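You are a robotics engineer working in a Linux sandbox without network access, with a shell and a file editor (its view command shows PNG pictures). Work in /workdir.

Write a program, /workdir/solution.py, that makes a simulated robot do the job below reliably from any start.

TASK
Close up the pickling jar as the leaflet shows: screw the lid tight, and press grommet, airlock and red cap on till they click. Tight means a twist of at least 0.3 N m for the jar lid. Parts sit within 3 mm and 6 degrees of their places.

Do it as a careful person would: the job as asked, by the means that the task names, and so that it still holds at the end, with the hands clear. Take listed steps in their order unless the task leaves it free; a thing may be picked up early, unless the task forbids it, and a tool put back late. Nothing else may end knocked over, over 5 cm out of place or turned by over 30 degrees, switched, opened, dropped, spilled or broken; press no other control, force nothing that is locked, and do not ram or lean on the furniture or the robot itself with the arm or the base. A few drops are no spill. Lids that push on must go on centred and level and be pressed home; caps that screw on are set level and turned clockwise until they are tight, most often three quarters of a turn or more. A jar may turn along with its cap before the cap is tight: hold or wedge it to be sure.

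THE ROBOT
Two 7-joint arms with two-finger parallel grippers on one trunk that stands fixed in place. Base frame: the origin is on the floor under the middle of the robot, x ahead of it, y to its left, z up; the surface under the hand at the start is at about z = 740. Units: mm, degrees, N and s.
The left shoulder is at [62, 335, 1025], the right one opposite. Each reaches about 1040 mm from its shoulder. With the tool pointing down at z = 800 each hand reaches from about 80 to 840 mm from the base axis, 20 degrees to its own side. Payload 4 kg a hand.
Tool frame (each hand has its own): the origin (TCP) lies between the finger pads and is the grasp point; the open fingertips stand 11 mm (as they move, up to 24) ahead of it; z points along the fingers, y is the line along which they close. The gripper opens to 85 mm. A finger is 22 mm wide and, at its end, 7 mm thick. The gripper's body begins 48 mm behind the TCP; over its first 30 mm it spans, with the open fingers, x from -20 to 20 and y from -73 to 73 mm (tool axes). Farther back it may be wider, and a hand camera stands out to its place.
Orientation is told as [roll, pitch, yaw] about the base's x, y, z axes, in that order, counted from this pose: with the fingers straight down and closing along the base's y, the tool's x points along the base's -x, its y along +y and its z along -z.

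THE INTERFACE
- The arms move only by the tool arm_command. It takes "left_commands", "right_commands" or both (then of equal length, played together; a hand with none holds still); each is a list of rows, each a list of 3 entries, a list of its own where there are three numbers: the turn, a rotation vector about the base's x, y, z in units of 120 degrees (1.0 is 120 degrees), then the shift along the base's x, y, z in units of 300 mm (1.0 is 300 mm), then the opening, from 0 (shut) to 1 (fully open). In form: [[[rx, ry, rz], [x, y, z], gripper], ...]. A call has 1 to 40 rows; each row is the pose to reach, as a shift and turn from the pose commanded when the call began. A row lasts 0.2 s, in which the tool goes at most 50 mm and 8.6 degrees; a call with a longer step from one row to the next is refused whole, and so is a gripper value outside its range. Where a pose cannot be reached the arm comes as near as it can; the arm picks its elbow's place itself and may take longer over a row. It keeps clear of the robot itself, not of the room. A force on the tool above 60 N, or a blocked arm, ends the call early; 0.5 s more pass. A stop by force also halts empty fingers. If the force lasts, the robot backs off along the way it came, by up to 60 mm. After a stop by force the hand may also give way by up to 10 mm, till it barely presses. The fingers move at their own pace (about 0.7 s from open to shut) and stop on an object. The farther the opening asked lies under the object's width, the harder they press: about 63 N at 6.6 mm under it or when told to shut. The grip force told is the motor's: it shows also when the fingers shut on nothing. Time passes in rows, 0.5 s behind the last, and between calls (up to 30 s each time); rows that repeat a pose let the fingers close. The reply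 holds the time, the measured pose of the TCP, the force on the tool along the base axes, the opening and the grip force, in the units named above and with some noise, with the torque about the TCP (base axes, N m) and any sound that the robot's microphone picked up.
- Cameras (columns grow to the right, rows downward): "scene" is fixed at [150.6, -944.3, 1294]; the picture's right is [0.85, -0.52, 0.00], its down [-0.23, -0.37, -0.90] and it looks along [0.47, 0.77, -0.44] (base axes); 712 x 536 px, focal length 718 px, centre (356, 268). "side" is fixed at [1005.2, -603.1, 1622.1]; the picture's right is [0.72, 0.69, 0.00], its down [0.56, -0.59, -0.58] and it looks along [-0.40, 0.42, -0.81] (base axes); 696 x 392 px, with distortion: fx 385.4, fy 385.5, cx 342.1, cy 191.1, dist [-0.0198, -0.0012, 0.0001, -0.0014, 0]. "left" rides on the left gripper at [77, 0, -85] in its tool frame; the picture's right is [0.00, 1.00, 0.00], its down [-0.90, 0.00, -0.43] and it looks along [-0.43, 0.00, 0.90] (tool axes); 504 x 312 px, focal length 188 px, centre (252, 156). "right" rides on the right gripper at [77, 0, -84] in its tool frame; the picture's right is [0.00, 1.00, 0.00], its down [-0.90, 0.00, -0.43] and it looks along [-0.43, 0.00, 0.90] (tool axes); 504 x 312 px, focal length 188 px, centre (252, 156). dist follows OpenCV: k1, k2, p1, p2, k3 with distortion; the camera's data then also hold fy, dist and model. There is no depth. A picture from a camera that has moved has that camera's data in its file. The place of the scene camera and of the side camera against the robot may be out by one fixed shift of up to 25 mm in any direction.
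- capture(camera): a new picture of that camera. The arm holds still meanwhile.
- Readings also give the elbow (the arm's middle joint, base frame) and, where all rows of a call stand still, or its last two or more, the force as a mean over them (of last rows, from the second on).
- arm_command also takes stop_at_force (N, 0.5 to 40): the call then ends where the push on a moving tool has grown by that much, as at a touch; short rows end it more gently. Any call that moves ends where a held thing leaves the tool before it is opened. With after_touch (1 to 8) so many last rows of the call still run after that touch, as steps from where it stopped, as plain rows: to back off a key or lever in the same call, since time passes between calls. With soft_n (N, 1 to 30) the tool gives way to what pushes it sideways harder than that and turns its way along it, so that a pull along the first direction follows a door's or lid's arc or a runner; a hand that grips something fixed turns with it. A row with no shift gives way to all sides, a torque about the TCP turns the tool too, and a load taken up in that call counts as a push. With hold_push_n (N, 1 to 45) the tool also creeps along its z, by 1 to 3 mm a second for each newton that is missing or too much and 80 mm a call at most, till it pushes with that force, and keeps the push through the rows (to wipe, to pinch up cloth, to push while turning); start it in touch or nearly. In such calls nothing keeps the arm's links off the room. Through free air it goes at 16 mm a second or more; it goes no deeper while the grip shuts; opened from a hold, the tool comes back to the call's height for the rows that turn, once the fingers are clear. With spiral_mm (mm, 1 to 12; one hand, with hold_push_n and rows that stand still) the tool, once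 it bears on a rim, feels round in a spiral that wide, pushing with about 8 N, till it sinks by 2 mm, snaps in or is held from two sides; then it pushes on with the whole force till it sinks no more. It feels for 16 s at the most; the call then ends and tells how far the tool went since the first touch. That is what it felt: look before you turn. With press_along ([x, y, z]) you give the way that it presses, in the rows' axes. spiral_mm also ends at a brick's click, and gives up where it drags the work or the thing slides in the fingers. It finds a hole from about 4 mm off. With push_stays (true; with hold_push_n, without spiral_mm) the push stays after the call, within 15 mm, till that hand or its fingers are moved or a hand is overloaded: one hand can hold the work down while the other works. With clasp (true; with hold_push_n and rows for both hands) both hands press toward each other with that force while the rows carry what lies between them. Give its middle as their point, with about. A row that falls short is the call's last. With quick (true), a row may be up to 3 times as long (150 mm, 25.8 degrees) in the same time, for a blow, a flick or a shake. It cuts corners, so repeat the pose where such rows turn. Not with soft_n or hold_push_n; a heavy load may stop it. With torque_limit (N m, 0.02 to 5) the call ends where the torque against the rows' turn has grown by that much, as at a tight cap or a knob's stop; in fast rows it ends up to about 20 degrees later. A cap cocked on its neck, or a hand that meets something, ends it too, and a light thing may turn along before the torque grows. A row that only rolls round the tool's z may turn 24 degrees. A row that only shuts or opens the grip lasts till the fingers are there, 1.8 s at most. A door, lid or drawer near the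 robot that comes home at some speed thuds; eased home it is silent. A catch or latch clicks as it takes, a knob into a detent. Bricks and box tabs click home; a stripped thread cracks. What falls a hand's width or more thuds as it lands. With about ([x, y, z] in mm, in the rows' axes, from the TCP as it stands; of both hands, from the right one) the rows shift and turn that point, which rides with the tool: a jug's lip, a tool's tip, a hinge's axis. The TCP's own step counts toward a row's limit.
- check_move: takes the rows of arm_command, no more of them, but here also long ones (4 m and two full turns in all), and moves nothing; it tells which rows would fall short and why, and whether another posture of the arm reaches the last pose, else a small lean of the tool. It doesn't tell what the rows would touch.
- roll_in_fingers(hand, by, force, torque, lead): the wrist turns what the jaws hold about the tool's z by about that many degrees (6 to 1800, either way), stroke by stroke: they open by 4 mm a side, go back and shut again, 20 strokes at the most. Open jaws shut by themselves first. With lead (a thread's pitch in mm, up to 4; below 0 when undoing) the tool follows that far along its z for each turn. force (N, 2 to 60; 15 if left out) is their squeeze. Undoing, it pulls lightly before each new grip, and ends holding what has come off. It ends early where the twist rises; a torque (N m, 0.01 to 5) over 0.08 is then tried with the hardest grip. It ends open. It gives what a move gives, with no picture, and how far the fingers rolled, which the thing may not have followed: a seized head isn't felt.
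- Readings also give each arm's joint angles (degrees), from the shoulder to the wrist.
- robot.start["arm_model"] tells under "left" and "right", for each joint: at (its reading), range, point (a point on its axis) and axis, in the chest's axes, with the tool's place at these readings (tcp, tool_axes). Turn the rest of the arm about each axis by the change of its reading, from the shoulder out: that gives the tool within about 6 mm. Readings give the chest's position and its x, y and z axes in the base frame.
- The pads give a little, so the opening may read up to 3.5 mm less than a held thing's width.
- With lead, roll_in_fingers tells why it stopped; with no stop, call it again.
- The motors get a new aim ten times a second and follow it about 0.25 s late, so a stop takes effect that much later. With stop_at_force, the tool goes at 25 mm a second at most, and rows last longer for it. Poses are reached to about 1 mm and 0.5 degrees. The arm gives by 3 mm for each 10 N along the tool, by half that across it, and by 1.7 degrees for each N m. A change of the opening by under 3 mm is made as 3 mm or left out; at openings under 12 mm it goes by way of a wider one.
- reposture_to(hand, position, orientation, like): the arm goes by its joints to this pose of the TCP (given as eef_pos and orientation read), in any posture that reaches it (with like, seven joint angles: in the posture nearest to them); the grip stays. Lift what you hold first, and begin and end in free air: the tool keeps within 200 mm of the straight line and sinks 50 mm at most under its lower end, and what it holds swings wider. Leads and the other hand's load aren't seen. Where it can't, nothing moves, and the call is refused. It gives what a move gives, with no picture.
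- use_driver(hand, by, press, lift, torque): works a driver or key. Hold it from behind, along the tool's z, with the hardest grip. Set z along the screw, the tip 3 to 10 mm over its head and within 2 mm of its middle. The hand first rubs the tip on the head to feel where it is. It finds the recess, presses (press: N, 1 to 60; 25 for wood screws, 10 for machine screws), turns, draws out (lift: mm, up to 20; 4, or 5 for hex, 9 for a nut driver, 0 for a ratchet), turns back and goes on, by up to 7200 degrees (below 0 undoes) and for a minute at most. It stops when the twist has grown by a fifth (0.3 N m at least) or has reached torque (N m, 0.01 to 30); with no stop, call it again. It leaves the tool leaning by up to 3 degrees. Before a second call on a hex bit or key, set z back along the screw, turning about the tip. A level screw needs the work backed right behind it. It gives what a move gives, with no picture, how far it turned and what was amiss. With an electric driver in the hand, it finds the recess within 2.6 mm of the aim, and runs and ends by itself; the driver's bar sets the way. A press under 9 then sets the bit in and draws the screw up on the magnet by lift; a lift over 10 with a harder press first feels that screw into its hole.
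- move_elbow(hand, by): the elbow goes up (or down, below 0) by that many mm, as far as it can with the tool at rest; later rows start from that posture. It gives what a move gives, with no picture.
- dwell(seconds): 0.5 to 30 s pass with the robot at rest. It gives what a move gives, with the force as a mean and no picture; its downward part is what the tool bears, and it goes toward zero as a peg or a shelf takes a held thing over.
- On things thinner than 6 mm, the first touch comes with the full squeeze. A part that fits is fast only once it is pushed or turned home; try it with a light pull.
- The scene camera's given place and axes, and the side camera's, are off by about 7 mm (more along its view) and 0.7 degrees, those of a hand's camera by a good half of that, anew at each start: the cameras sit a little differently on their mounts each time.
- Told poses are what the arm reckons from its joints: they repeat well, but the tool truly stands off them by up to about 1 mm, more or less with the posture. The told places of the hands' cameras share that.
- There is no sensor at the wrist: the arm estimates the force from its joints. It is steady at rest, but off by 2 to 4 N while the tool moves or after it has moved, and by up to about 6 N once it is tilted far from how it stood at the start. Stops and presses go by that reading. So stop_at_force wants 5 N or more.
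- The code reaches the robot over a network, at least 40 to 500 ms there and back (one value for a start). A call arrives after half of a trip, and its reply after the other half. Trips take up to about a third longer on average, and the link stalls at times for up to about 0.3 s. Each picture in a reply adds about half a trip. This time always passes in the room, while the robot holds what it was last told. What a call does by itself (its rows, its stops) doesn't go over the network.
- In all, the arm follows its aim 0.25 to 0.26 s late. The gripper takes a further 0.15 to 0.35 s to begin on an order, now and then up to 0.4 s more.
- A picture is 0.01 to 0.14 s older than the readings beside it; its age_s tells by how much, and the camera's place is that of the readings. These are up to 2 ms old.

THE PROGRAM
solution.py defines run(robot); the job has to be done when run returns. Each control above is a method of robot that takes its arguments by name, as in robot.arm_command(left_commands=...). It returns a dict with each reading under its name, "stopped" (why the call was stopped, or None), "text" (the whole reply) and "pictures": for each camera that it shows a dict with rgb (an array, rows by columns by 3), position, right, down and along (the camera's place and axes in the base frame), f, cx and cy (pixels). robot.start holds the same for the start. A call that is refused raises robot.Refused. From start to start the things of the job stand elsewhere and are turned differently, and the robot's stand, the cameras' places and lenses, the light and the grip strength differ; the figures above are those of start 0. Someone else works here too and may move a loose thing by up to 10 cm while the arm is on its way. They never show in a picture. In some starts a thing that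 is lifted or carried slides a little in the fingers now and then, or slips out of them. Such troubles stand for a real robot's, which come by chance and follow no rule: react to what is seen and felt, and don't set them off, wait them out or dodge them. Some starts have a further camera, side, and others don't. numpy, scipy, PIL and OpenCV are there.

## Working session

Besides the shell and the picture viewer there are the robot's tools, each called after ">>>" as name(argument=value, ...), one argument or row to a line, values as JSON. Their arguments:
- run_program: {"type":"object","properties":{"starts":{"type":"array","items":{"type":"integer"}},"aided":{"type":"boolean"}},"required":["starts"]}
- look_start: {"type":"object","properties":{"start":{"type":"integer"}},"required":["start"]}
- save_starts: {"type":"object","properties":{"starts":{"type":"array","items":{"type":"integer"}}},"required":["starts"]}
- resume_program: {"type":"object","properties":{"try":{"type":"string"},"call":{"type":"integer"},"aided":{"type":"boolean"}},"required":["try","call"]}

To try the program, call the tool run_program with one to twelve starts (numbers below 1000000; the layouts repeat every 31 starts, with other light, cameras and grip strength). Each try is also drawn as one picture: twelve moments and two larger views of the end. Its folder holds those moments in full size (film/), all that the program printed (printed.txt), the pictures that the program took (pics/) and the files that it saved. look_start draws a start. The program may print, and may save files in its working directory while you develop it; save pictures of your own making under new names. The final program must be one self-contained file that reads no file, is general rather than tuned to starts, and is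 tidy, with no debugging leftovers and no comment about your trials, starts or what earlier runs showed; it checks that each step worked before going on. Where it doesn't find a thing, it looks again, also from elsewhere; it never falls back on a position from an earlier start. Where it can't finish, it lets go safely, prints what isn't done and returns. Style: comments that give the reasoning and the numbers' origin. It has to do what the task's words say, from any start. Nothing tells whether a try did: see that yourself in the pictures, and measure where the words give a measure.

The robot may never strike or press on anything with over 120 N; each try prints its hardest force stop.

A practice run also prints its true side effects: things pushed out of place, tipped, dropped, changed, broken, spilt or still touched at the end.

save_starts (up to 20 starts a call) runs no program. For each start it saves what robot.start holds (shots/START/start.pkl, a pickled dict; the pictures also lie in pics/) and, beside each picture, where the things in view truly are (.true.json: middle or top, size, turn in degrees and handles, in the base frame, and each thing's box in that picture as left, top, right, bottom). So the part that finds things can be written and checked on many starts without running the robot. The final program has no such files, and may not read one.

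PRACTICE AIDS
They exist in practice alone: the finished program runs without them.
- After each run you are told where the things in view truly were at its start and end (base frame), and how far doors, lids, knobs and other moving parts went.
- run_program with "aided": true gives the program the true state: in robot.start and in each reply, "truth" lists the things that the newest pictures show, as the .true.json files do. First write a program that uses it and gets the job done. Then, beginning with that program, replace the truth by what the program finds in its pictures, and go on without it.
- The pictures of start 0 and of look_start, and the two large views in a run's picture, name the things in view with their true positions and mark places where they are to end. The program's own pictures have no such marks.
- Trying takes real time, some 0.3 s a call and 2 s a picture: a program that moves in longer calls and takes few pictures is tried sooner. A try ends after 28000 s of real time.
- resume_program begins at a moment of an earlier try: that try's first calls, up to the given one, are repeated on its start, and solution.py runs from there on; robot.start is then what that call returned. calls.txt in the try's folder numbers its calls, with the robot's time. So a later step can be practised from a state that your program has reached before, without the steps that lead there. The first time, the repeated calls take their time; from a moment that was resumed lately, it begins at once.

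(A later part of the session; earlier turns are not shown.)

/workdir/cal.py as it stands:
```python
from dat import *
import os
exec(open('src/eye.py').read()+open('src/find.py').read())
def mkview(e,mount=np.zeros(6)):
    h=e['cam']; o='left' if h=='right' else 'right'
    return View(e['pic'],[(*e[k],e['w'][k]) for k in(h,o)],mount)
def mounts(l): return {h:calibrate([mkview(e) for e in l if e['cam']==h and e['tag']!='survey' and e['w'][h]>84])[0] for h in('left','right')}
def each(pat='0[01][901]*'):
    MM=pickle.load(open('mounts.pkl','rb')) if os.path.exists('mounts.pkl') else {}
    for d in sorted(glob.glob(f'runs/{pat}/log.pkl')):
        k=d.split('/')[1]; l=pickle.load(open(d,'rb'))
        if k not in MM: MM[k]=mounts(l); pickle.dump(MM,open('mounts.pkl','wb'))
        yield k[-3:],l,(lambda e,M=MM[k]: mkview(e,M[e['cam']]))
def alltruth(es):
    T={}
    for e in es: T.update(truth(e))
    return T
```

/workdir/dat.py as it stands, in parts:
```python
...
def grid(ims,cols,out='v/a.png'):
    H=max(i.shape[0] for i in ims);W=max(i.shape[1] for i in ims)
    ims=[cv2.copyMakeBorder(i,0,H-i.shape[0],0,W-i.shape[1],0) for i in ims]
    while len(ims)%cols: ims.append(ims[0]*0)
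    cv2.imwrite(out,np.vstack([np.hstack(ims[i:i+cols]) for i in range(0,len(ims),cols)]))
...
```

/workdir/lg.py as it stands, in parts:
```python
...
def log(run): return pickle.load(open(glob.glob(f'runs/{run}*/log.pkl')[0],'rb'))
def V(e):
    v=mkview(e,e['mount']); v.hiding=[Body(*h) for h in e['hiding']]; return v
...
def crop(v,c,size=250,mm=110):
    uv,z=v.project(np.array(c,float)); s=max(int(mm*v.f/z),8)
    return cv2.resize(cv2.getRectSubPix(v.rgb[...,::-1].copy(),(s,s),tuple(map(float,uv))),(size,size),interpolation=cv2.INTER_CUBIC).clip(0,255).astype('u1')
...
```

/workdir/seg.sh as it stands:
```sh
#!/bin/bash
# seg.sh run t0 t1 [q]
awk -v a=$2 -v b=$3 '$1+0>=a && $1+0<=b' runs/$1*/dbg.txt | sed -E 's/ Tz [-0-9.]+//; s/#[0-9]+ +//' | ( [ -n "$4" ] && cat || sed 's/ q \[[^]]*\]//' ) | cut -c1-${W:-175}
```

```bash
cd /workdir; cat src/eye.py
```

```text
from collections import namedtuple
from contextlib import suppress
from functools import lru_cache
from itertools import cycle, product

import cv2
import numpy as np
from scipy import ndimage
from scipy.spatial.transform import Rotation

UP = np.array([0.0, 0.0, 1.0])
DOWN_AXES = np.diag([-1.0, 1.0, -1.0])
def unit(v):
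    v = np.asarray(v, float)
    return v / max(np.linalg.norm(v), 1e-9)
def norm(v):
    return float(np.linalg.norm(v))
def turn(vector):
    return Rotation.from_rotvec(np.asarray(vector, float), degrees=True).as_matrix()
def angle(a, b):
    return float(np.degrees(np.arccos(np.clip(unit(a) @ unit(b), -1, 1))))
def across(axis):
    first = unit(np.cross(axis, [1, 0, 0] if abs(axis[0]) < 0.8 else [0, 1, 0]))
    return first, np.cross(axis, first)
def circle(axis, count):
    phi = np.linspace(0, 2 * np.pi, count, endpoint=False)
    return np.c_[np.cos(phi), np.sin(phi)] @ np.array(across(axis))
def outside(excess):
    return np.linalg.norm(np.maximum(excess, 0), axis=-1) + np.minimum(excess.max(-1), 0)
def heading(v):
    return float(np.degrees(np.arctan2(v[1], v[0])))
def toward(azimuth):
    return turn(azimuth * UP)[:, 0]
def tip_ahead(width):
    return -32.85 + np.sqrt(57.15 ** 2 - (min(width, 86) / 2 - 5.9) ** 2)

COLOURS = {
    'wood': ((0.0, 0.0, 0.0), (0.10, 0.035, 0.35)),
    'other': ((-0.2, 0.0, 0.0), (0.5, 0.35, 1.0)),
    'pickles': ((-0.12, -0.13, -0.35), (0.10, 0.06, 0.35)),
    'neck': ((-0.29, -0.10, 0.05), (0.09, 0.045, 0.35)),
    'weight': ((-0.40, -0.15, 0.15), (0.07, 0.05, 0.3)),
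    'gasket': ((0.42, 0.15, -0.2), (0.14, 0.09, 0.3)),
    'lid': ((-0.29, 0.04, 0.55), (0.055, 0.035, 0.25)),
    'grommet': ((-0.3, 0.06, -1.3), (0.10, 0.06, 0.45)),
    'airlock': ((-0.36, 0.02, 0.35), (0.12, 0.035, 0.35)),
    'cup': ((0.62, -0.65, -0.1), (0.25, 0.22, 0.35)),
    'cap': ((0.35, 0.62, -0.35), (0.22, 0.2, 0.4)),
}
MIX = np.array([[0.5, 0, -0.5], [0.5, -1, 0.5], [1 / 3, 1 / 3, 1 / 3]], np.float32)

def density(tone, colour):
    mean, spread = COLOURS[colour]
    far = (((tone - np.float32(mean)) / np.float32(spread)) ** 2).sum(-1)
    return (1 + far / 8) ** -5.5 / np.prod(spread)

CAMERA_PLACE = np.array([77.0, 0.0, -84.6])
CAMERA_AXES = np.array([[0, 1, 0], [-0.9026, 0, -0.4305], [-0.4305, 0, 0.9026]])

def hand_pieces(width):
    """The hand as convex blocks in its tool frame, each a ring of four corners at either side in x."""
    y, z = width / 2, tip_ahead(width)
    finger = [(-11, 11, [(y, z), (y + 7.5, z), (y + 7.5, z - 38), (y, z - 38)]),
              (-8, 8, [(y + 6, z - 2), (y + 14, z - 14), (y + 20, z - 42), (y + 4, z - 42)]),
              (-20, 20, [(y + 1, z - 42), (y + 13, z - 35), (26, -84), (6, -76)]),
              (-14, 14, [(y + 10, z - 38), (y + 31, z - 48), (y / 2 + 52, -92), (25, -92)])]
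    blocks = finger + [(a, b, [(-u, v) for u, v in ring]) for a, b, ring in finger] + [
        (a, b, [(-half, front), (half, front), (half, rear), (-half, rear)]) for a, b, half, front, rear in (
            (-12, 12, 20, -48, -75), (-30, 30, 34, -72, -100), (-38, 38, 38, -100, -150), (-46, 46, 46, -150, -340),
            (40, 100, 23, -72, -125), (40, 78, 46, -150, -190), (-60, -30, 20, -85, -140))]
    return np.array([[[(x, *corner) for corner in ring] for x in (a, b)] for a, b, ring in blocks], float)


class View:
    def __init__(self, picture, hands, mount=np.zeros(6), table=740.0):
        """hands: place, axes and opening of the hand that carries the camera, then of the other."""
        self.rgb = picture['rgb'].astype(np.float32)
        self.f, self.centre = picture['f'], np.array([picture['cx'], picture['cy']]) - 0.5
        self.hands, self.tool = hands, hands[0][:2]
        self.mount(mount)
        x, y = np.meshgrid(np.arange(520, 810, 6.0), np.arange(-600, 320, 6.0))
        uv, depth = self.project(np.c_[x.ravel(), y.ravel(), np.full(x.size, table)])
        seen = self.shows(uv, depth)
        tone = np.log(self.rgb + 10) @ MIX.T
        wood = self.sample(tone, uv[seen]) if seen.sum() > 30 else tone.reshape(-1, 3)
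        self.tone = tone - np.median(wood, axis=0)
        self.maps, self.hiding = {}, []

    def mount(self, mount):
        place, axes = self.tool
        self.place = place + axes @ (CAMERA_PLACE + mount[:3])
        self.axes = CAMERA_AXES @ (axes @ turn(mount[3:])).T
        self.hand = np.zeros(self.rgb.shape[:2], np.uint8)
        for place, axes, width in self.hands:
            for piece in hand_pieces(width):
                uv, depth = self.project(place + piece.reshape(-1, 3) @ axes.T)
                if depth.min() > 8:
                    cv2.fillConvexPoly(self.hand, cv2.convexHull(np.round(uv).astype(np.int32)), 1)
        self.hand = cv2.dilate(self.hand, np.ones((3, 3), np.uint8))

    def project(self, points):
        local = (points - self.place) @ self.axes.T
        depth = local[..., 2]
        return local[..., :2] * (self.f / np.maximum(depth, 1.0))[..., None] + self.centre, depth

    def shows(self, uv, depth):
        rows, columns = self.hand.shape
        inside = (depth > 20) & np.all((uv > 1) & (uv < [columns - 2, rows - 2]), axis=-1)
        u, v = np.moveaxis(np.where(inside[..., None], np.round(uv), 0).astype(int), -1, 0)
        return inside & (self.hand[v, u] == 0)

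    @staticmethod
    def sample(image, uv):
        grid = (uv if uv.ndim == 3 else uv[:, None]).astype(np.float32)
        values = cv2.remap(image, grid, None, cv2.INTER_LINEAR, borderMode=cv2.BORDER_REPLICATE)
        return values if uv.ndim == 3 else values[:, 0]

    def likeness(self, colour):
        if colour not in self.maps:
            own = density(self.tone, colour)
            rest = density(self.tone, 'other') + 2 * density(self.tone, 'wood') * (colour != 'wood')
            if colour == 'neck':
                rest += density(self.tone, 'pickles')
            self.maps[colour] = (own / (own + rest)).astype(np.float32)
        return self.maps[colour]


STEPS = np.arange(-14, 14.1, 0.5)
SHARPNESS = np.array([[0.5, 0, -0.5], [0.5, -1, 0.5], [0.2, 0.2, 0.2]], np.float32)

def seek_edges(view, inside, uv, normal, reach):
    """For each outline point: offset of the likeliest edge along its normal (px) and its merit."""
    steps = np.arange(-reach - 3, reach + 3.1, 0.5)
    line = uv[:, None] + steps[None, :, None] * normal[:, None]
    colour = view.sample(view.rgb, line) @ SHARPNESS.T
    like = view.sample(inside, line)
    slope = np.linalg.norm(ndimage.gaussian_filter1d(colour, 1.3, axis=1, order=1), axis=2) * 2
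    like = ndimage.uniform_filter1d(like, 4, axis=1)
    mid = slice(6, -6)
    peak = (slope[:, mid] >= slope[:, 5:-7]) & (slope[:, mid] > slope[:, 7:-5])
    merit = peak * slope[:, mid] / (slope[:, mid] + 3) * like[:, 2:-10] * (1 - 0.8 * like[:, 11:-1])
    best = np.argmax(merit * np.exp(-0.5 * (steps[mid] / (0.8 * reach)) ** 2), axis=1)
    rows = np.arange(len(uv))
    left, top, right = (slope[rows, best + k] for k in (5, 6, 7))
    fine = np.clip(0.25 * (left - right) / np.minimum(left - 2 * top + right, -1e-6), -0.25, 0.25)
    return steps[mid][best] + fine, merit[rows, best]


def settle(rows, offset, merit, spread, back, reach):
    """Least-squares step that lays an outline on its edges, heeding strays less and less."""
    stiff = 1 / np.square(spread)
    step = np.zeros(len(stiff))
    for scale in reach * np.array([2, 1, 0.5, 0.35]):
        weight = merit / (1 + ((offset - rows @ step) / scale) ** 2) ** 2
        step = np.linalg.solve(rows.T * weight @ rows + np.diag(stiff), rows.T * weight @ offset + stiff * back)
    return step, offset - rows @ step


# solids (z0, z1, r) from the middle up the axis; bore (z0, z1, r)
SHAPES = {
    'neck': ([(-11.5, 11.5, 29.1)], [(11.5, 25.5)]),
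    'weight': ([(-8.5, -3, 24.1), (-3, 11, 7.5)], []),
    'gasket': ([(3, 5, 29.1), (-5, 3, 24)], [(5, 21.1), (-5, 21.1)]),
    'lid': ([(-17, 1.4, 33.4), (1.4, 17, 18.3)], [(17, 8.3)]),
    'grommet': ([(1.2, 8.5, 11.3), (-8.5, 1.2, 7.8)], []),
    'airlock': ([(-15.2, 39.5, 16.2), (-39.5, -15.2, 4.2)], []),
    'cup': ([(-16.4, 16.4, 10.3)], []),
    'cap': ([(-5.5, 5, 19.9)], []),
}


def half_height(name):
    return max(high for _, high, _ in SHAPES[name][0])


class Body:
    def __init__(self, name, centre, axis=UP, squash=np.eye(3)):
        self.name, self.centre, self.axis, self.squash = name, np.array(centre, float), unit(axis), squash
        self.solids, self.mouths = SHAPES[name]
        self.support, self.seen = 0.0, 0

    def reversed(self):
        """The other way round, with its widest cylinder where it was."""
        low, high, _ = self.solids[0]
        return Body(self.name, self.centre + (low + high) * self.axis, -self.axis, self.squash)

    def heights(self):
        """Levels of the lowest and the highest point."""
        rise = self.axis[2]
        levels = [self.centre[2] + z * rise + side * radius * np.sqrt(max(1 - rise ** 2, 0))
                  for *ends, radius in self.solids for z in ends for side in (1, -1)]
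        return min(levels), max(levels)

    def distance(self, points):
        """How far each point lies outside the body; negative inside."""
        offset = points - self.centre
        z = offset @ self.axis
        out = np.sqrt(np.maximum((offset ** 2).sum(-1) - z ** 2, 0))
        return np.min([outside(np.stack([np.abs(z - (low + high) / 2) - (high - low) / 2, out - radius], -1))
                       for low, high, radius in self.solids], axis=0)

    def skin(self):
        """Points on the body's rims."""
        return np.vstack([self.centre + z * self.axis + radius * circle(self.axis, 12)
                          for *ends, radius in self.solids for z in ends])

    def crossed(self, eye, points, solid, margin, front=False):
        """Which rays from the eye through the points pass through a cylinder of this body."""
        low, high, radius = solid
        start, way = eye - self.centre, points - eye
        z, dz = start @ self.axis, way @ self.axis
        dz = np.where(np.abs(dz) < 1e-6, 1e-6, dz)
        ends = np.sort([(low - margin - z) / dz, (high + margin - z) / dz], axis=0)
        if front:
            ends[1] = np.minimum(ends[1], 1.0)
        start, way = start - z * self.axis, way - np.outer(dz, self.axis)
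        t = np.clip(-(way @ start) / np.maximum((way ** 2).sum(1), 1e-9), ends[0], ends[1])
        return (ends[0] < ends[1]) & (np.linalg.norm(start + t[:, None] * way, axis=1) < radius + margin)

    def outline(self, eye, spacing):
        """Points of the outline as seen from the eye, and the outward normals of their lines of sight."""
        height = (eye - self.centre) @ self.axis
        out = eye - self.centre - height * self.axis
        first = unit(out) if norm(out) > 1e-3 else across(self.axis)[0]
        second = np.cross(self.axis, first)
        points, normals, tags = [], [], []

        def rim(z, radius):
            phi = np.linspace(0, 2 * np.pi, max(12, int(2 * np.pi * radius / spacing)), endpoint=False)
            radial = np.outer(np.cos(phi), first) + np.outer(np.sin(phi), second)
            ring = self.centre + z * self.axis + radius * radial
            normal = np.cross(np.cross(self.axis, radial), ring - eye)
            return ring, normal, radial, norm(out) * np.cos(phi) > radius

        for i, (low, high, radius) in enumerate(self.solids):
            own = []
            for z, sign in ((high, 1), (low, -1)):
                ring, normal, radial, wall = rim(z, radius)
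                keep = wall != (sign * (height - z) > 0)
                outward = np.sign((normal * (radial + sign * self.axis)).sum(1))[:, None]
                own.append((ring[keep], (normal * outward)[keep]))
            if norm(out) > 1.05 * radius:
                cos = radius / norm(out)
                z = np.arange(low + 1, high - 0.5, spacing * norm(eye - self.centre) / norm(out))
                for sin in np.sqrt(1 - cos ** 2) * np.array([1, -1]):
                    radial = cos * first + sin * second
                    own.append((self.centre + np.outer(z, self.axis) + radius * radial, np.tile(radial, (len(z), 1))))
            ring, normal = (np.vstack(v) for v in zip(*own))
            keep = np.ones(len(ring), bool)
            for other in self.solids[:i] + self.solids[i + 1:]:
                keep &= ~self.crossed(eye, ring, other, 0.3)
            points.append(ring[keep])
            normals.append(normal[keep])
        for z, radius in self.mouths:
            if np.sign(z) * (height - z) > 0.3 * norm(out):
                ring, normal, radial, _ = rim(z, radius)
                points.append(ring)
                normals.append(-normal * np.sign((normal * radial).sum(1))[:, None])
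        return np.vstack(points), np.vstack(normals)

    def edges(self, view, reach):
        stretch = np.linalg.inv(self.squash)
        eye = self.centre + stretch @ (view.place - self.centre)
        points, normals = self.outline(eye, 2.5 * norm(self.centre - view.place) / view.f)
        points, normals = self.centre + (points - self.centre) @ self.squash, normals @ stretch
        uv, depth = view.project(points)
        keep = view.shows(uv, depth)
        for other in view.hiding:
            for solid in other.solids * (other.name != self.name):
                keep &= ~other.crossed(view.place, points, solid, 2.0, front=True)
        points, normals, uv, depth = points[keep], normals[keep], uv[keep], depth[keep]
        if len(points) < 4:
            return None
        flat = normals @ view.axes[:2].T
        size = np.maximum(np.linalg.norm(flat, axis=1), 1e-9)[:, None]
        offset, merit = seek_edges(view, view.likeness(self.name), uv, flat / size, reach)
        return points, normals / size * (view.f / depth)[:, None], offset, merit, uv, flat / size

    def fit(self, views, reaches=(8, 8, 6, 4, 3, 2.5, 2.5), loose=(10.0, 20.0)):
        centre, axis = self.centre.copy(), self.axis.copy()
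        for reach in reaches:
            found = [e for e in (self.edges(view, reach) for view in views) if e]
            if not found:
                self.support, self.seen = 0.0, 0
                return self
            points, gain, offset, merit = (np.concatenate(v) for v in list(zip(*found))[:4])
            tips = np.array(across(self.axis))
            rows = np.c_[gain, np.cross(points - self.centre, gain) @ tips.T]
            spread = np.r_[np.ones(3) * loose[0], np.ones(2) * np.radians(loose[1])]
            back = np.r_[centre - self.centre, tips @ np.cross(self.axis, axis)]
            step, left = settle(rows, offset, merit, spread, back, reach)
            self.centre = self.centre + step[:3]
            self.axis = turn(np.degrees(step[3:] @ tips)) @ self.axis
        agree = merit * np.exp(-0.5 * (left / 0.7) ** 2)
        self.support, self.seen = float(agree.mean()), len(agree)
        return self


HAND_EDGES = np.array([
    [(7.0, 42.62, 11.0), (-7.0, 42.62, 11.0)],
    [(-10.95, 42.66, 5.0), (-10.95, 42.66, -22.0)],
    [(9.75, 48.3, 9.3), (9.95, 43.9, 8.8)],
    [(10.7, 13.25, -48.55), (10.55, 8.75, -48.5)],
    [(17.2, 29.1, -49.35), (17.15, 22.65, -56.85)]])


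def calibrate(views):
    """Shift (mm) and twist (degrees) of a hand camera on its mount, in tool axes, from its own open fingers."""
    share = np.linspace(0, 1, 8)[:, None]
    points, ways = [], []
    for side in (1, -1):
        for first, last in HAND_EDGES * [1, side, 1]:
            points.append(first + share * (last - first))
            ways.append(np.tile(side * (first - last), (len(share), 1)))
    points, ways = np.vstack(points), np.vstack(ways)

    def outline(view):
        place, axes = view.tool
        world = place + points @ axes.T
        normals = np.cross(ways @ axes.T, world - view.place)
        flat = normals @ view.axes[:2].T
        size = np.linalg.norm(flat, axis=1)[:, None]
        uv, depth = view.project(world)
        return world, uv, flat / size, normals / size * (view.f / depth)[:, None]

    grid = np.mgrid[-12:12.1:1.5, -12:12.1:1.5, -12:12.1:1.5].reshape(3, -1).T
    contrast = -(grid ** 2).sum(1) / 50
    for view in views:
        view.mount(np.zeros(6))
        world, _, normal, _ = outline(view)
        uv, _ = view.project(world - (grid @ view.tool[1].T)[:, None])
        wood = cv2.GaussianBlur(view.likeness('wood'), (0, 0), 1.0)
        contrast += (view.sample(wood, uv + 2 * normal) - view.sample(wood, uv - 2 * normal)).sum(1)
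    mount = np.r_[grid[np.argmax(contrast)], 0, 0, 0]
    for reach in (5, 4, 3, 2, 2):
        found = []
        for view in views:
            view.mount(mount)
            world, uv, normal, gain = outline(view)
            offset, merit = seek_edges(view, 0.8 - 0.6 * view.likeness('wood'), uv, normal, reach)
            rows = -np.c_[gain @ view.tool[1], np.radians(np.cross(world - view.place, gain) @ view.tool[1])]
            inside = uv[:, 1] < len(view.rgb) - 5
            found.append((rows[inside], offset[inside], merit[inside]))
        rows, offset, merit = (np.concatenate(v) for v in zip(*found))
        step, left = settle(rows, offset, merit, np.array([3, 3, 3, 0.25, 0.25, 0.25]) / 0.3, -mount, reach)
        mount += step
    return mount, float(np.mean(np.abs(left) < 0.5))
```

```bash
cd /workdir; cat src/find.py src/arms.py src/dev.py; cat lg.py
```

```text
PATCHES = {'weight': (0, 20, 29, 9), 'gasket': (22, 28, 34, 5), 'lid': (10, 28, 40, 16), 'grommet': (0, 7, 16, 9),
           'airlock': (0, 13, 36, 16), 'cup': (0, 8, 22, 14), 'cap': (0, 15, 24, 6), 'pickles': (0, 34, 70, 56)}


def spots(colour, views, level, area, count=3):
    """Places at this level where a patch of a part's colour and size shows in the two best views."""
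    x, y = np.meshgrid(np.arange(*area[0], 2.0), np.arange(*area[1], 2.0))
    points = np.dstack([x, y, np.full_like(x, level)])
    hole, inner, outer, _ = PATCHES[colour]
    half = outer // 2 + 3
    radius = 2 * np.hypot(*np.mgrid[-half:half + 1, -half:half + 1])
    kernels = [np.float32(k / k.sum()) for k in
               ((radius >= hole) & (radius <= inner), (radius < hole - 8) | (radius >= outer) & (radius <= outer + 6))]
    scores = []
    for view in views:
        uv, depth = view.project(points)
        seen = np.float32(view.shows(uv, depth))
        like = view.sample(view.likeness(colour), uv) * seen
        share = [cv2.filter2D(seen, -1, k) for k in kernels]
        patch, around = (cv2.filter2D(like, -1, k) / np.maximum(s, 0.1) for k, s in zip(kernels, share))
        scores.append((patch - around) * (share[0] > 0.6))
    score = np.sort(scores, axis=0)[-2:].mean(0)
    peaks = np.argwhere((score == ndimage.maximum_filter(score, inner + 6)) & (score > 0.15))
    peaks = sorted(map(tuple, peaks), key=lambda at: -score[at])[:count]
    return [(points[at], float(score[at])) for at in peaks]


def resting(name, spot, floor):
    """The ways a part can lie at a spot: on either end, or on its side if it is slim."""
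    low, high, radius = SHAPES[name][0][0]
    bodies = [Body(name, [*spot[:2], floor + 4 + half_height(name)], sign * UP) for sign in (1, -1)]
    if name in ('grommet', 'airlock', 'cup'):
        for azimuth in range(0, 180 if name == 'cup' else 360, 20):
            axis = toward(azimuth) + 0.25 * (name == 'grommet') * UP
            bodies.append(Body(name, [*spot[:2], floor + 4 + radius] - (low + high) / 3 * axis, axis))
    return bodies


def slide(body, views):
    """Shift a guess to where its outline best parts the body's colour from the rest; returns that contrast."""
    shifts = np.mgrid[-12:13:3, -12:13:3, -4:5:8].reshape(3, -1).T
    contrast = 0.0
    for view in views:
        points, normals = body.outline(view.place, 4)
        normals /= np.linalg.norm(normals, axis=1)[:, None]
        for side in (1, -1):
            uv, depth = view.project(points - 3 * side * normals + shifts[:, None])
            contrast += side * (view.sample(view.likeness(body.name), uv) * view.shows(uv, depth)).mean(1)
    body.centre = body.centre + shifts[np.argmax(contrast)]
    return contrast.max()


def likeliest(bodies, views, floor):
    """Fit the best guesses; the right one explains the edges and rests on the floor or on an 8 mm board."""
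    def doubt(body):
        astray = max(abs(body.heights()[0] - floor - 4.5) - 7.5, 0)
        return min(0.02 * astray, 0.2) - body.support - 0.015 * (body.axis[2] > 0.9)

    likely = bodies[:2] + sorted(bodies[2:], key=lambda body: -slide(body, views))[:3]
    for body in bodies[:2]:
        slide(body, views)
    best = min((body.fit(views, (7, 7, 5, 4, 3, 2.5)) for body in likely), key=doubt)
    return min((body.fit(views, (5, 4, 3, 2.5, 2.5)) for body in (best, best.reversed())), key=doubt)


def open_end(body, views):
    """Evidence that the cup's open end is the one its axis starts from (above 0) or points to (below 0)."""
    _, high, radius = body.solids[0]
    evidence = 0.0
    for view, sign in product(views, (1, -1)):
        face = body.centre + sign * high * body.axis
        facing = sign * unit(view.place - face) @ body.axis
        uv, depth = view.project(face + np.multiply.outer([0.45 * radius, radius - 1.3], circle(body.axis, 24)))
        if facing > 0.3 and view.shows(uv, depth).mean() > 0.9:
            middle, rim = np.median(view.sample(view.tone, uv)[..., 2], axis=1)
            evidence += sign * facing * np.clip(0.33 - (rim - middle), -0.2, 0.2)
    return evidence


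def find(name, views, floor, area, others):
    """The part as it rests in an area, or None. Spots that other known things explain are passed over."""
    found = []
    for spot, score in spots(name, views, floor + 4 + PATCHES[name][3], area):
        if score > 0.4 and all(other.distance(spot) > 0 for other in others):
            body = likeliest(resting(name, spot, floor), views, floor)
            if body.support > 0.3:
                found.append((score * (body.support + 0.5), body))
    if not found:
        return None
    body = max(found, key=lambda pair: pair[0])[1]
    if name == 'cup' and open_end(body, views) < 0:
        body.axis = -body.axis
    return body


# ------------------------------------------------------------------ the arms

SHOULDERS = {'left': np.array([62.0, 335.0, 1025.0]), 'right': np.array([62.0, -335.0, 1025.0])}
OTHER = {'left': 'right', 'right': 'left'}
WRIST_TO_TCP = 309.5    # both from the arm model; a straight arm spans 735 from shoulder to wrist,
REACH = 718.0           # and the last 17 mm are left out because the elbow gets too fast there
FOLDED = 290.0          # the elbow is at its end at 243
UPPER_ARM, FOREARM = 420.8, 314.3
FULL_OPENING = 85.0

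Pose = namedtuple('Pose', 'place axes')


class Trouble(Exception):
    """A step did not go as planned; the text says what was seen or felt."""


def leaning(lean, azimuth):
    """Tool axes with the fingers tipped from straight down toward an azimuth and the camera on top."""
    return turn(azimuth * UP) @ turn([0, -lean, 0]) @ np.diag([1.0, -1.0, -1.0])


def moved(pose, shift):
    return Pose(pose.place + shift, pose.axes)


def backed(pose, distance):
    return moved(pose, -distance * pose.axes[:, 2])


def stretch(hand, pose):
    return norm(pose.place - WRIST_TO_TCP * pose.axes[:, 2] - SHOULDERS[hand])


def within_reach(hand, pose):
    """The pose, shifted level toward or away from the shoulder as far as the arm needs."""
    arm = pose.place - WRIST_TO_TCP * pose.axes[:, 2] - SHOULDERS[hand]
    flat = arm * [1, 1, 0]
    nearest, farthest = (np.sqrt(max(span ** 2 - arm[2] ** 2, 0)) for span in (FOLDED, REACH))
    return moved(pose, unit(flat) * (np.clip(norm(flat), nearest, farthest) - norm(flat)))


def wrist_bend(hand, pose):
    """Joint 6 with the elbow up. Near zero the wrist is singular, and the arm can come out of it twisted."""
    arm = pose.place - WRIST_TO_TCP * pose.axes[:, 2] - SHOULDERS[hand]
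    at_wrist = np.arccos(np.clip((FOREARM ** 2 + arm @ arm - UPPER_ARM ** 2) / (2 * FOREARM * norm(arm)), -1, 1))
    sideways = unit(np.cross(UP, arm))
    forearm = turn(np.degrees(at_wrist) * sideways) @ arm
    return angle(forearm, pose.axes[:, 2]) * np.sign(np.cross(forearm, pose.axes[:, 2]) @ sideways)


def lean_and_twist(hand, pose):
    """The tool's lean (a rotation vector), and its twist from 'camera away from the shoulder'.

    Joint 7 ends at 175 degrees either side of that, so no move may twist through 180.
    """
    lean = unit(np.cross(-UP, pose.axes[:, 2])) * angle(-UP, pose.axes[:, 2])
    twist = heading(turn(-lean) @ pose.axes[:, 0]) - heading(pose.place - SHOULDERS[hand])
    return lean, (twist + 180) % 360 - 180


def line(hand, start, goal, step=40.0):
    """Rows from one pose to another, each under the interface's 50 mm and 8.6 degrees."""
    ends = []
    for pose in (start, goal):
        lean, twist = lean_and_twist(hand, pose)
        ends.append(np.r_[pose.place, lean, twist + heading(pose.place - SHOULDERS[hand])])
    way = ends[1] - ends[0]
    count = int(max(norm(way[:3]) / step, (norm(way[3:6]) + abs(way[6])) / 8)) + 1
    return [Pose(row[:3], turn(row[3:6]) @ leaning(0, row[6])) for row in np.linspace(*ends, count + 1)[1:]]


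def turn_between(first, second):
    return Rotation.from_matrix(second @ first.T).as_rotvec(degrees=True)


class Arms:
    """The robot's calls in terms of poses. Rows start from the measured pose, so errors do not add up."""

    def __init__(self, robot):
        self.robot, self.reading = robot, robot.start
        self.asked = {hand: FULL_OPENING for hand in SHOULDERS}
        self.clicks = 0

    def call(self, control, **arguments):
        """Make a call and count the fits that are home: one snaps in, and pops if it comes out."""
        try:
            reply = getattr(self.robot, control)(**arguments)
        except self.robot.Refused as refusal:
            raise Trouble(f'the robot refused a call ({refusal})') from None
        heard = str(reply.get('heard'))
        self.clicks += heard.count('snap') - heard.count('pop')
        return reply

    def move(self, control, **arguments):
        """Make a call that moves; returns why it ended early, or None."""
        self.reading = self.call(control, **arguments)
        return self.reading['stopped'] or next((key for key in self.reading if 'out of reach' in key), None)

    def read(self, hand, what):
        return np.array(self.reading[f'{hand}_{what}'], float)

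    def pose(self, hand):
        axes = Rotation.from_euler('xyz', self.read(hand, 'orientation'), degrees=True).as_matrix() @ DOWN_AXES
        return Pose(self.read(hand, 'eef_pos'), axes)

    def width(self, hand):
        return float(np.clip(self.read(hand, 'grip_width'), 0, FULL_OPENING))

    def rows(self, hand, poses, start):
        opening = min(self.asked[hand] / FULL_OPENING, 1.0)
        return {f'{hand}_commands': [[(turn_between(start.axes, pose.axes) / 120).tolist(),
                                      ((pose.place - start.place) / 300).tolist(), opening] for pose in poses]}

    def follow(self, hand, poses, **limits):
        """Play the poses; returns why that ended early, or None. A call turns less than half a turn."""
        start, poses = self.pose(hand), list(poses)
        while poses:
            count = next((i for i, pose in enumerate(poses)
                          if i == 40 or norm(turn_between(start.axes, pose.axes)) > 155), len(poses))
            ended = self.move('arm_command', **self.rows(hand, poses[:count], start), **limits)
            if ended:
                return ended
            start, poses = poses[count - 1], poses[count:]
        return None

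    def go(self, hand, poses):
        """A move through free air, with a last still row so that a picture may follow."""
        ended = self.follow(hand, poses + poses[-1:])
        if ended:
            raise Trouble(f'a move of the {hand} hand ended early ({ended})')

    def straight(self, hand, goal, step=20.0):
        self.go(hand, line(hand, self.pose(hand), goal, step))

    def feel(self, hand, goal, step):
        """Move till the tool touches something or arrives; returns the distance that is left.

        The force estimate drifts by up to 4 N in a move, so a stop at 6 N counts only if one at 9 N confirms it.
        """
        for force in (6, 9):
            if not self.follow(hand, line(hand, self.pose(hand), goal, step), stop_at_force=force):
                break
        return norm(goal.place - self.pose(hand).place)

    def nudge(self, hand, shift=np.zeros(3), twist=np.zeros(3)):
        """Change the commanded pose a little, keeping whatever load the arm bears, and rest there."""
        here, count = self.pose(hand), int(max(norm(shift) / 20, norm(twist) / 8)) + 1
        shares = [*np.arange(1, count + 1) / count, 1, 1]
        return self.follow(hand, [Pose(here.place + share * shift, turn(share * twist) @ here.axes) for share in shares])

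    def grip(self, hand, opening):
        if abs(opening - self.asked[hand]) > 0.5:
            self.asked[hand] = opening
            self.follow(hand, [self.pose(hand)])

    def untwist(self, hand, place):
        """Go by the joints to a place, fingers down, in the posture with the elbow up and joint 7 mid-range."""
        self.move('reposture_to', hand=hand, position=list(map(float, place)), orientation=[0, 0, 180],
                  like=[0, 25, 0, 80, 0, 75, 0])

    def twisted(self, hand):
        return np.abs(self.read(hand, 'joint angles')[[2, 4]]).max() > 60

    def can_follow(self, hand, poses):
        poses = poses[::-(len(poses) // 40 + 1)][::-1]
        reply = self.call('check_move', **self.rows(hand, poses, self.pose(hand)))
        return not any('would fall short' in key for key in reply)


# ------------------------------------------------------------------ keeping clear

# What is fixed on the bench, as boxes (x, y and z ranges) from the foot of the jar, whose holder is screwed down.
FURNITURE = np.array([
    [(-58, 58), (-58, 58), (-50, 26)],          # the holder
    [(-41, 41), (-41, 41), (-50, 95)],          # the jar below its neck
    [(122, 400), (-900, 440), (150, 268)],      # the leaflets, whose tops overhang
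    [(150, 400), (-900, 440), (-50, 268)],
    [(-36, 16), (-800, -475), (-50, 92)],       # the water filter's cartridges
    [(-155, -90), (-800, -515), (-50, 118)],    # its spout and fittings
    [(-137, -73), (-800, -500), (-50, 9)]], float)


@lru_cache(maxsize=None)
def hand_points(width):
    """Points 25 mm apart or less all over the hand, and the room each wants: more, the farther from the tips."""
    points = []
    for (first, second, third, fourth), other_side in hand_pieces(width):
        sizes = (norm(other_side[0] - first), norm(second - first), norm(fourth - first))
        for a, b, c in product(*(np.linspace(0, 1, int(size / 25) + 2) for size in sizes)):
            if {a, b, c} & {0, 1}:
                points.append((1 - c) * (first + b * (second - first)) + c * (fourth + b * (third - fourth))
                              + a * (other_side[0] - first))
    points = np.array(points)
    return points, np.clip(1.5 + 0.12 * (tip_ahead(width) - points[:, 2]), 1.5, 10)


def placed(points, poses):
    return np.array([pose.place + points @ pose.axes.T for pose in poses])


# ======== DEV LOGGING
import pickle, os, time, traceback, zlib
np.set_printoptions(suppress=True, linewidth=200)
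_NM={'weight':'glass weight','gasket':'jar gasket','lid':'jar lid','grommet':'grommet','airlock':'airlock','cup':'float cup','cap':'airlock cap','neck':'pickling jar'}
_D=dict(views=[],truth={},t=0,n=0,ctx=[])
def _r(v,k=1): return '['+','.join(f'{x:.{k}f}' for x in np.ravel(v))+']'
def L(*a):
    with open('dbg.txt','a') as f: print(f"{_D['t']:.0f}s #{_D['n']}",*a,file=f)
def _b(b):
    if b is None: return 'None'
    t=_D['truth'].get(_NM[b.name]); s=f"{b.name} {_r(b.centre)} tilt {angle(b.axis,UP):.1f} sup {b.support:.2f}/{b.seen}"
    if t: s+=f" ERR {_r(b.centre-np.array(t['centre'])-(b.name=='neck')*46*UP)} ttilt {t['tilt']}"
    return s
class _Robot:
    def __init__(s,robot): s.robot=robot; s.start=robot.start; s.Refused=robot.Refused
    def __getattr__(s,name):
        def call(**k):
            r=getattr(s.robot,name)(**k); _D['n']+=1; _D['t']=r.get('time_s',_D['t'])
            for t in r.get('truth') or []: _D['truth'][t['name']]=t
            if name in('capture','check_move') and r.get('heard'): L('HEARD in',name,r['heard'])
            if name=='capture': _D['pic']=r['pictures'][k['camera']]; _D['seen']=r.get('truth'); return r
            if name=='check_move':
                x=[str(v)[:150] for a,v in r.items() if 'would fall' in a]
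                if x: L('  . check',x)
                return r
            h=k.get('hand') or ('left' if 'left_commands' in k else 'right'); rows=k.get(h+'_commands',[])
            x={a[:40]:str(b)[:110] for a,b in r.items() if b is not None and (a in('stopped','heard') or 'reach' in a)}
            L('  .',h[0],len(rows),_r(r[h+'_eef_pos']),_r(r[h+'_orientation']),'F',_r(r[h+'_contact_force']),'Tz',r[h+'_torque'][2],'w',r[h+'_grip_width'],r[h+'_grip_force'],'q',_r(r[h+'_joint angles'],0),x or '')
            if r.get('heard'): L('HEARD',r['heard'],'F',_r(r[h+'_contact_force']))
            if name=='reposture_to' and _D['n']>2: L('-- untwist',h)
            return r
        return call
def _wrap(name,after=None,before=None):
    f=getattr(Job,name)
    def g(self,*a,**k):
        _D['ctx'].append(name+' '+' '.join(x if isinstance(x,str) else x.name for x in a if isinstance(x,(str,Body))))
        if before: before(self,*a)
        try: r=f(self,*a,**k)
        except Trouble as e:
            if not getattr(e,'told',0): L('TROUBLE in',name,e,''); e.told=1
            raise
        finally: _D['ctx'].pop()
        if after: after(self,r,*a)
        return r
    setattr(Job,name,g)
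def _look(self,v,hand):
    _D['views'].append(dict(tag=' '.join(_D['ctx'][-2:-1])+f" {_D['t']:.0f}s",ctx=list(_D['ctx']),cam=hand,pic=_D['pic'],left=tuple(self.arms.pose('left')),right=tuple(self.arms.pose('right')),w={h:self.arms.width(h) for h in OTHER},truth=_D['seen'],mount=self.mounts[hand],hiding=[(b.name,b.centre.copy(),b.axis.copy(),b.squash) for b in v.hiding]))
_wrap('look',_look)
_wrap('get_ready',lambda s,r:L('mounts',*[_r(m) for m in s.mounts.values()]))
_wrap('search',lambda s,r,names:[L('found',_b(b)) for b in [s.stack['neck']]+[s.loose.get(n) for n in names]])
_wrap('locate',lambda s,r,name,hand:L('located',hand,len(r),_b(s.loose[name]),f'open {open_end(s.loose[name],r):.2f}' if name=='cup' else ''))
_wrap('choose',lambda s,g,*a:L('grasp',g.hand,f'cost {g.cost:.1f} slant {g.slant} lean {angle(g.pose.axes[:,2],-UP):.0f} twist {lean_and_twist(g.hand,g.pose)[1]:.0f} open {g.opening} w {g.grip.width}'))
_wrap('take',lambda s,r,b,g,v:L('take',r,'w',s.arms.width(g.hand),'f',s.arms.read(g.hand,'grip_force'),_r(s.held[g.hand].centre) if r else ''))
_wrap('refit',lambda s,r,h,v:L('refit',len(v),_b(s.in_hand(h).fit(v,(2.5,),loose=(.01,.01))),'tool',_r(s.held[h].centre),f'{angle(s.held[h].axis,-UP):.1f}'))
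_wrap('line_up',lambda s,r,n,own,side:L('line_up',n,'rim',_r(s.rim),'true',_D['truth'].get(_NM[n],{}).get('centre'),'side',_r(side.place-s._p),'sup',*[f'{Body(n,s.stack[n].centre).fit(v,(2.5,),loose=(.01,.01)).support:.2f}' for v in(own,[side])]),lambda s,n,own,side:setattr(s,'_p',side.place))
_wrap('set_in',lambda s,r,n,h:L('set_in',n,f'gap {s.in_hand(h).centre[2]-s.rim[2]-PARTS[n].seat:.1f}','F',_r(s.arms.read(h,'contact_force'))))
_wrap('press',lambda s,r,h,c:L('pressed',s.arms.clicks,'of',c))
_wrap('inspect',lambda s,r,n,*a:L('inspect',r[1],_b(_D['best']),'off',_r(_D['best'].centre-s.rim-PARTS[n].seat*UP)))
_wrap('put_down',None,lambda s,h:L('-- put_down',h))
_wrap('tighten',lambda s,r,h,i:L('tight',r,f'idle {i:.2f}'))
for _n in('hand_over','turn_lid','press_on','survey','lift_off','retrieve'): _wrap(_n,None,lambda s,*a,n=_n:L('--',n))
_wrap('assemble',None,lambda s,n:L('=====',n))
_fit=Body.fit
def fit(self,*a,**k):
    r=_fit(self,*a,**k)
    if _D['ctx'] and _D['ctx'][-1].startswith('inspect') and (_D.get('bn')!=_D['n'] or r.support>_D['best'].support): _D['best']=r; _D['bn']=_D['n']
    return r
Body.fit=fit
_run=run
def run(robot):
    t0=time.process_time()
    try: _run(_Robot(robot))
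    except Exception: L(traceback.format_exc()); print('CRASH',traceback.format_exc()[-300:])
    finally: L('cpu',round(time.process_time()-t0)); pickle.dump(_D['views'],open('log.pkl','wb'))
from t1 import *
exec(open('src/arms.py').read()+open('src/job.py').read())
np.set_printoptions(suppress=True,precision=2,linewidth=200)
def log(run): return pickle.load(open(glob.glob(f'runs/{run}*/log.pkl')[0],'rb'))
def V(e):
    v=mkview(e,e['mount']); v.hiding=[Body(*h) for h in e['hiding']]; return v
def B(b): return 'None' if b is None else f"{b.name} {b.centre.round(1)} ax {b.axis.round(2)} s{b.support:.2f}/{b.seen}"
def crop(v,c,size=250,mm=110):
    uv,z=v.project(np.array(c,float)); s=max(int(mm*v.f/z),8)
    return cv2.resize(cv2.getRectSubPix(v.rgb[...,::-1].copy(),(s,s),tuple(map(float,uv))),(size,size),interpolation=cv2.INTER_CUBIC).clip(0,255).astype('u1')
def sel(l,s): return [e for e in l if any(c.startswith(s) for c in e['ctx'])]
```

View /workdir/v/a.png

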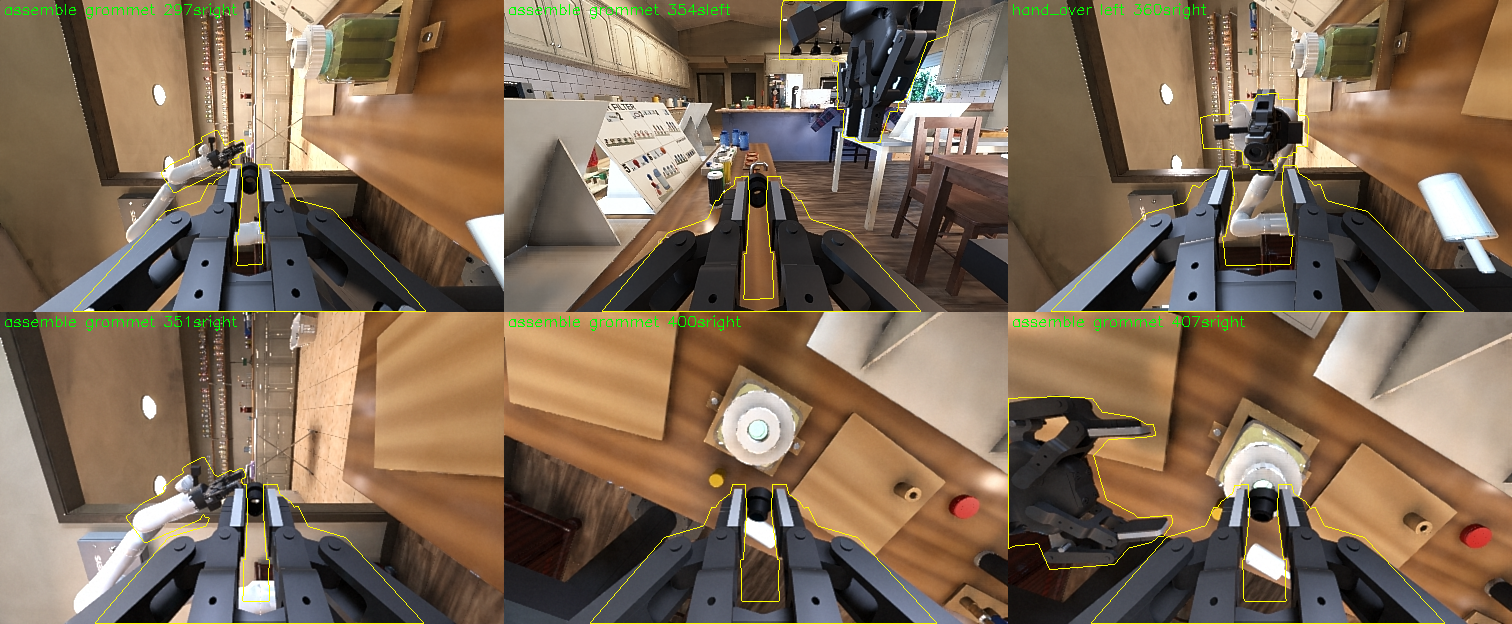

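```bash
cd /workdir; grep -v '  \. ' runs/014_start173/dbg.txt | awk '$1+0>=100' | sed -E 's/#[0-9]+ +//' | cut -c1-150 | head -48
```

```text
107s take True w 39.2 f 3.2 [-1.6,-0.0,21.6]
110s refit 1 gasket [660.1,-119.7,889.1] tilt 0.4 sup 0.66/160 ERR [0.1,0.3,0.1] ttilt 2 tool [-0.9,-0.0,21.9] 10.1
118s line_up neck rim [699.3,-99.4,855.2] true [700.0, -100.0, 797.0] side [0.0,0.0,0.0] sup 0.53 0.17
118s refit 2 gasket [698.9,-99.2,869.7] tilt 0.6 sup 0.63/216 ERR [-0.1,0.8,-0.3] ttilt 1 tool [-1.0,-0.0,22.1] 10.5
125s set_in gasket gap 5.2 F [-1.3,2.6,1.7]
128s inspect False gasket [702.7,-96.7,855.9] tilt 12.5 sup 0.73/124 ERR [-1.3,0.3,-1.1] ttilt 13 off [3.4,2.7,1.7]
128s -- lift_off
128s grasp right cost 4.8 slant 10 lean 21 twist -14 open 72 w 58
138s take True w 39.2 f 2.5 [-4.8,-0.0,24.3]
143s TROUBLE in lift_off it sticks 
143s -- retrieve
146s inspect False gasket [705.9,-96.6,857.4] tilt 19.7 sup 0.61/174 ERR [-1.1,0.4,0.4] ttilt 21 off [6.6,2.8,3.2]
146s -- lift_off
146s grasp right cost 5.4 slant 10 lean 29 twist -7 open 72 w 58
157s take True w 38.7 f 2.2 [-3.8,-0.0,23.5]
162s TROUBLE in lift_off it sticks 
162s -- retrieve
166s inspect False gasket [705.5,-96.9,857.5] tilt 20.6 sup 0.64/172 ERR [-0.5,1.1,-0.5] ttilt 22 off [6.2,2.6,3.3]
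166s -- lift_off
166s grasp right cost 5.5 slant 10 lean 30 twist -6 open 72 w 58
180s take True w 59.5 f 28.4 [-2.3,-0.0,20.8]
186s TROUBLE in lift_off it sticks 
186s -- retrieve
190s inspect False gasket [705.3,-96.2,857.9] tilt 22.3 sup 0.60/177 ERR [-0.7,0.8,-0.1] ttilt 24 off [6.0,3.2,3.7]
190s -- lift_off
190s grasp right cost 5.7 slant 10 lean 32 twist -6 open 72 w 58
204s take True w 39.2 f 2.1 [-4.6,-0.0,21.8]
208s TROUBLE in lift_off it sticks 
208s -- retrieve
212s inspect False gasket [706.5,-101.8,857.5] tilt 21.3 sup 0.64/166 ERR [-0.5,1.2,-0.5] ttilt 22 off [7.2,-2.4,3.3]
212s -- lift_off
212s grasp right cost 5.6 slant 10 lean 31 twist -19 open 72 w 58
227s take True w 59.5 f 28.8 [-2.9,0.0,20.9]
232s TROUBLE in refit it slipped out of the fingers 
244s cpu 9
```

```bash
cd /workdir; cat vlog.py; cat t1.py | head -40; cat dat.py
```

```text
import sys,cv2,numpy as np,pickle,re
# vlog.py run cols scale crop(x0,y0,x1,y1 or -) regex
run,cols,sc,crop,pat=sys.argv[1],int(sys.argv[2]),float(sys.argv[3]),sys.argv[4],sys.argv[5]
ims=[]
for r in run.split(','):
  for i,e in enumerate(pickle.load(open(f'runs/{r}/log.pkl','rb'))):
    name=f"{i} {e['cam']} {e['tag']}"
    if not re.search(pat,name): continue
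    im=e['pic']['rgb'][...,::-1]
    if crop!='-': x0,y0,x1,y1=map(int,crop.split(',')); im=im[y0:y1,x0:x1]
    im=cv2.resize(im,None,fx=sc,fy=sc,interpolation=cv2.INTER_CUBIC if sc>=1 else cv2.INTER_AREA)
    cv2.putText(im,name,(3,14),0,0.5,(0,255,255),1); ims.append(im)
H=max(i.shape[0] for i in ims);W=max(i.shape[1] for i in ims)
ims=[cv2.copyMakeBorder(i,0,H-i.shape[0],0,W-i.shape[1],0) for i in ims]
while len(ims)%cols: ims.append(ims[0]*0)
cv2.imwrite('v/a.png',np.vstack([np.hstack(ims[i:i+cols]) for i in range(0,len(ims),cols)]))
from cal import *
NM={'weight':'glass weight','gasket':'jar gasket','lid':'jar lid','grommet':'grommet','airlock':'airlock','cup':'float cup','cap':'airlock cap','neck':'pickling jar'}
def draw(v,b,size=180,hiding=(),zoom=None):
    uv,z=v.project(b.centre); s=zoom or (max(max(2*r for _,_,r in b.solids),max(h for _,h,_ in b.solids)*2)*1.15+18)*v.f/z
    s=max(8,min(int(s),400)); k=size/s
    im=cv2.resize(cv2.getRectSubPix(v.rgb[...,::-1].copy(),(s,s),tuple(map(float,uv))),(size,size),interpolation=cv2.INTER_CUBIC).clip(0,255).astype('u1')
    e=b.edges(v,2.5)
    if e:
        for p,n,o,m in zip(e[4],e[5],e[2],e[3]):
            q=(p-uv)*k+size/2-.5; cv2.circle(im,tuple((q*16).astype(int)),12,(0,255,0) if abs(o)<.8 and m>.3 else (255,0,255),-1,cv2.LINE_AA,4)
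    return im
def axes_for(tilt):
    if tilt<40: return [UP]
    if tilt>140: return [-UP]
    return [(np.cos(a),np.sin(a),0) for a in np.radians(np.arange(0,360,30))]
if __name__=='__main__':
  import time
  D=load(); ims=[]
  for k,l in list(D.items())[:8]:
    for n,N in NM.items():
        es=[e for e in l if e['tag'].endswith(N)] if n!='neck' else [l[1],l[-1]]
        t=truth(es[-1])[N]; c=np.array(t['centre'])
        if n=='neck': c[2]=842.5
        vs=[mkview(e) for e in es]; t0=time.time()
        b=max((Body(n,c,a).fit(vs) for a in axes_for(t['tilt'])),key=lambda b:b.support)
        print(k[-3:],n,np.round(b.centre-c,1),round(angle(b.axis,UP),1),t['tilt'],round(b.support,2),round(time.time()-t0,2)) if k[-1] in '45' else 0
        ims+=[draw(v,b,120) for v in vs]
  grid(ims,16)
import pickle,glob,numpy as np,cv2
def load(pat='009*'):
    return {d.split('/')[1]:pickle.load(open(d,'rb')) for d in sorted(glob.glob(f'runs/{pat}/log.pkl'))}
def grid(ims,cols,out='v/a.png'):
    H=max(i.shape[0] for i in ims);W=max(i.shape[1] for i in ims)
    ims=[cv2.copyMakeBorder(i,0,H-i.shape[0],0,W-i.shape[1],0) for i in ims]
    while len(ims)%cols: ims.append(ims[0]*0)
    cv2.imwrite(out,np.vstack([np.hstack(ims[i:i+cols]) for i in range(0,len(ims),cols)]))
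def truth(e): return {t['name']:t for t in e['truth'] or []}
```

```bash
cd /workdir; ./seg.sh 014_start173 118 128 | grep '  \. '; ./seg.sh 014_start173 136 143 | grep '  \. '; echo; grep -h 'set_in gasket\|inspect .* gasket' runs/01[234]*/dbg.txt | cut -c1-140 | sed -E 's/#[0-9]+ +//'
cat > p1.py <<'E'
from lg import *
l=log('014_start173'); es=[e for e in l if e['ctx'] and e['ctx'][0]=='assemble gasket'][3:12]
grid([crop(V(e),[700,-100,858],250,110) for e in es],5)
E
python p1.py
```

```text
112s set_in gasket gap 3.0 F [1.7,-0.1,4.7]
115s inspect True gasket [699.9,-200.3,853.1] tilt 0.3 sup 0.61/231 ERR [-1.1,-0.3,-0.9] ttilt 0 off [0.2,0.4,1.0]
113s set_in gasket gap 1.8 F [0.3,-0.5,5.4]
115s inspect True gasket [699.8,-99.2,852.6] tilt 1.1 sup 0.61/207 ERR [-0.2,-0.2,-1.4] ttilt 0 off [0.9,0.2,-0.5]
165s set_in gasket gap 2.0 F [1.6,-2.7,3.9]
168s inspect True gasket [699.9,-149.7,852.5] tilt 0.4 sup 0.59/213 ERR [-0.1,0.3,-1.5] ttilt 0 off [0.4,-0.1,-0.4]
136s set_in gasket gap 1.3 F [1.9,2.5,4.2]
139s inspect True gasket [699.4,-100.1,852.4] tilt 0.4 sup 0.59/221 ERR [-0.6,-0.1,-1.6] ttilt 0 off [-0.0,0.5,0.0]
125s set_in gasket gap 5.2 F [-1.3,2.6,1.7]
128s inspect False gasket [702.7,-96.7,855.9] tilt 12.5 sup 0.73/124 ERR [-1.3,0.3,-1.1] ttilt 13 off [3.4,2.7,1.7]
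146s inspect False gasket [705.9,-96.6,857.4] tilt 19.7 sup 0.61/174 ERR [-1.1,0.4,0.4] ttilt 21 off [6.6,2.8,3.2]
166s inspect False gasket [705.5,-96.9,857.5] tilt 20.6 sup 0.64/172 ERR [-0.5,1.1,-0.5] ttilt 22 off [6.2,2.6,3.3]
190s inspect False gasket [705.3,-96.2,857.9] tilt 22.3 sup 0.60/177 ERR [-0.7,0.8,-0.1] ttilt 24 off [6.0,3.2,3.7]
212s inspect False gasket [706.5,-101.8,857.5] tilt 21.3 sup 0.64/166 ERR [-0.5,1.2,-0.5] ttilt 22 off [7.2,-2.4,3.3]
132s set_in gasket gap 2.2 F [0.1,-0.9,5.1]
136s inspect True gasket [698.6,-101.0,853.4] tilt 0.7 sup 0.54/224 ERR [-0.4,0.0,-0.6] ttilt 0 off [-0.6,-0.2,-0.3]
150s set_in gasket gap 3.7 F [-2.6,-1.6,11.9]
154s inspect True gasket [700.1,-99.3,852.4] tilt 0.9 sup 0.56/215 ERR [-0.9,0.7,-1.6] ttilt 0 off [0.6,0.8,-0.5]
124s inspect True gasket [699.0,-200.1,853.2] tilt 1.2 sup 0.61/205 ERR [-1.0,0.9,-0.8] ttilt 0 off [-0.1,0.4,0.0]
312s set_in gasket gap 2.0 F [-2.1,-0.4,5.3]
315s inspect True gasket [698.9,-98.9,853.2] tilt 0.4 sup 0.63/203 ERR [-0.1,0.1,-0.8] ttilt 0 off [0.3,0.8,-0.2]
138s set_in gasket gap 3.4 F [0.4,2.3,7.1]
143s inspect True gasket [699.7,-149.8,853.4] tilt 0.8 sup 0.40/208 ERR [-1.3,0.2,-0.6] ttilt 0 off [0.1,0.6,-0.2]
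```

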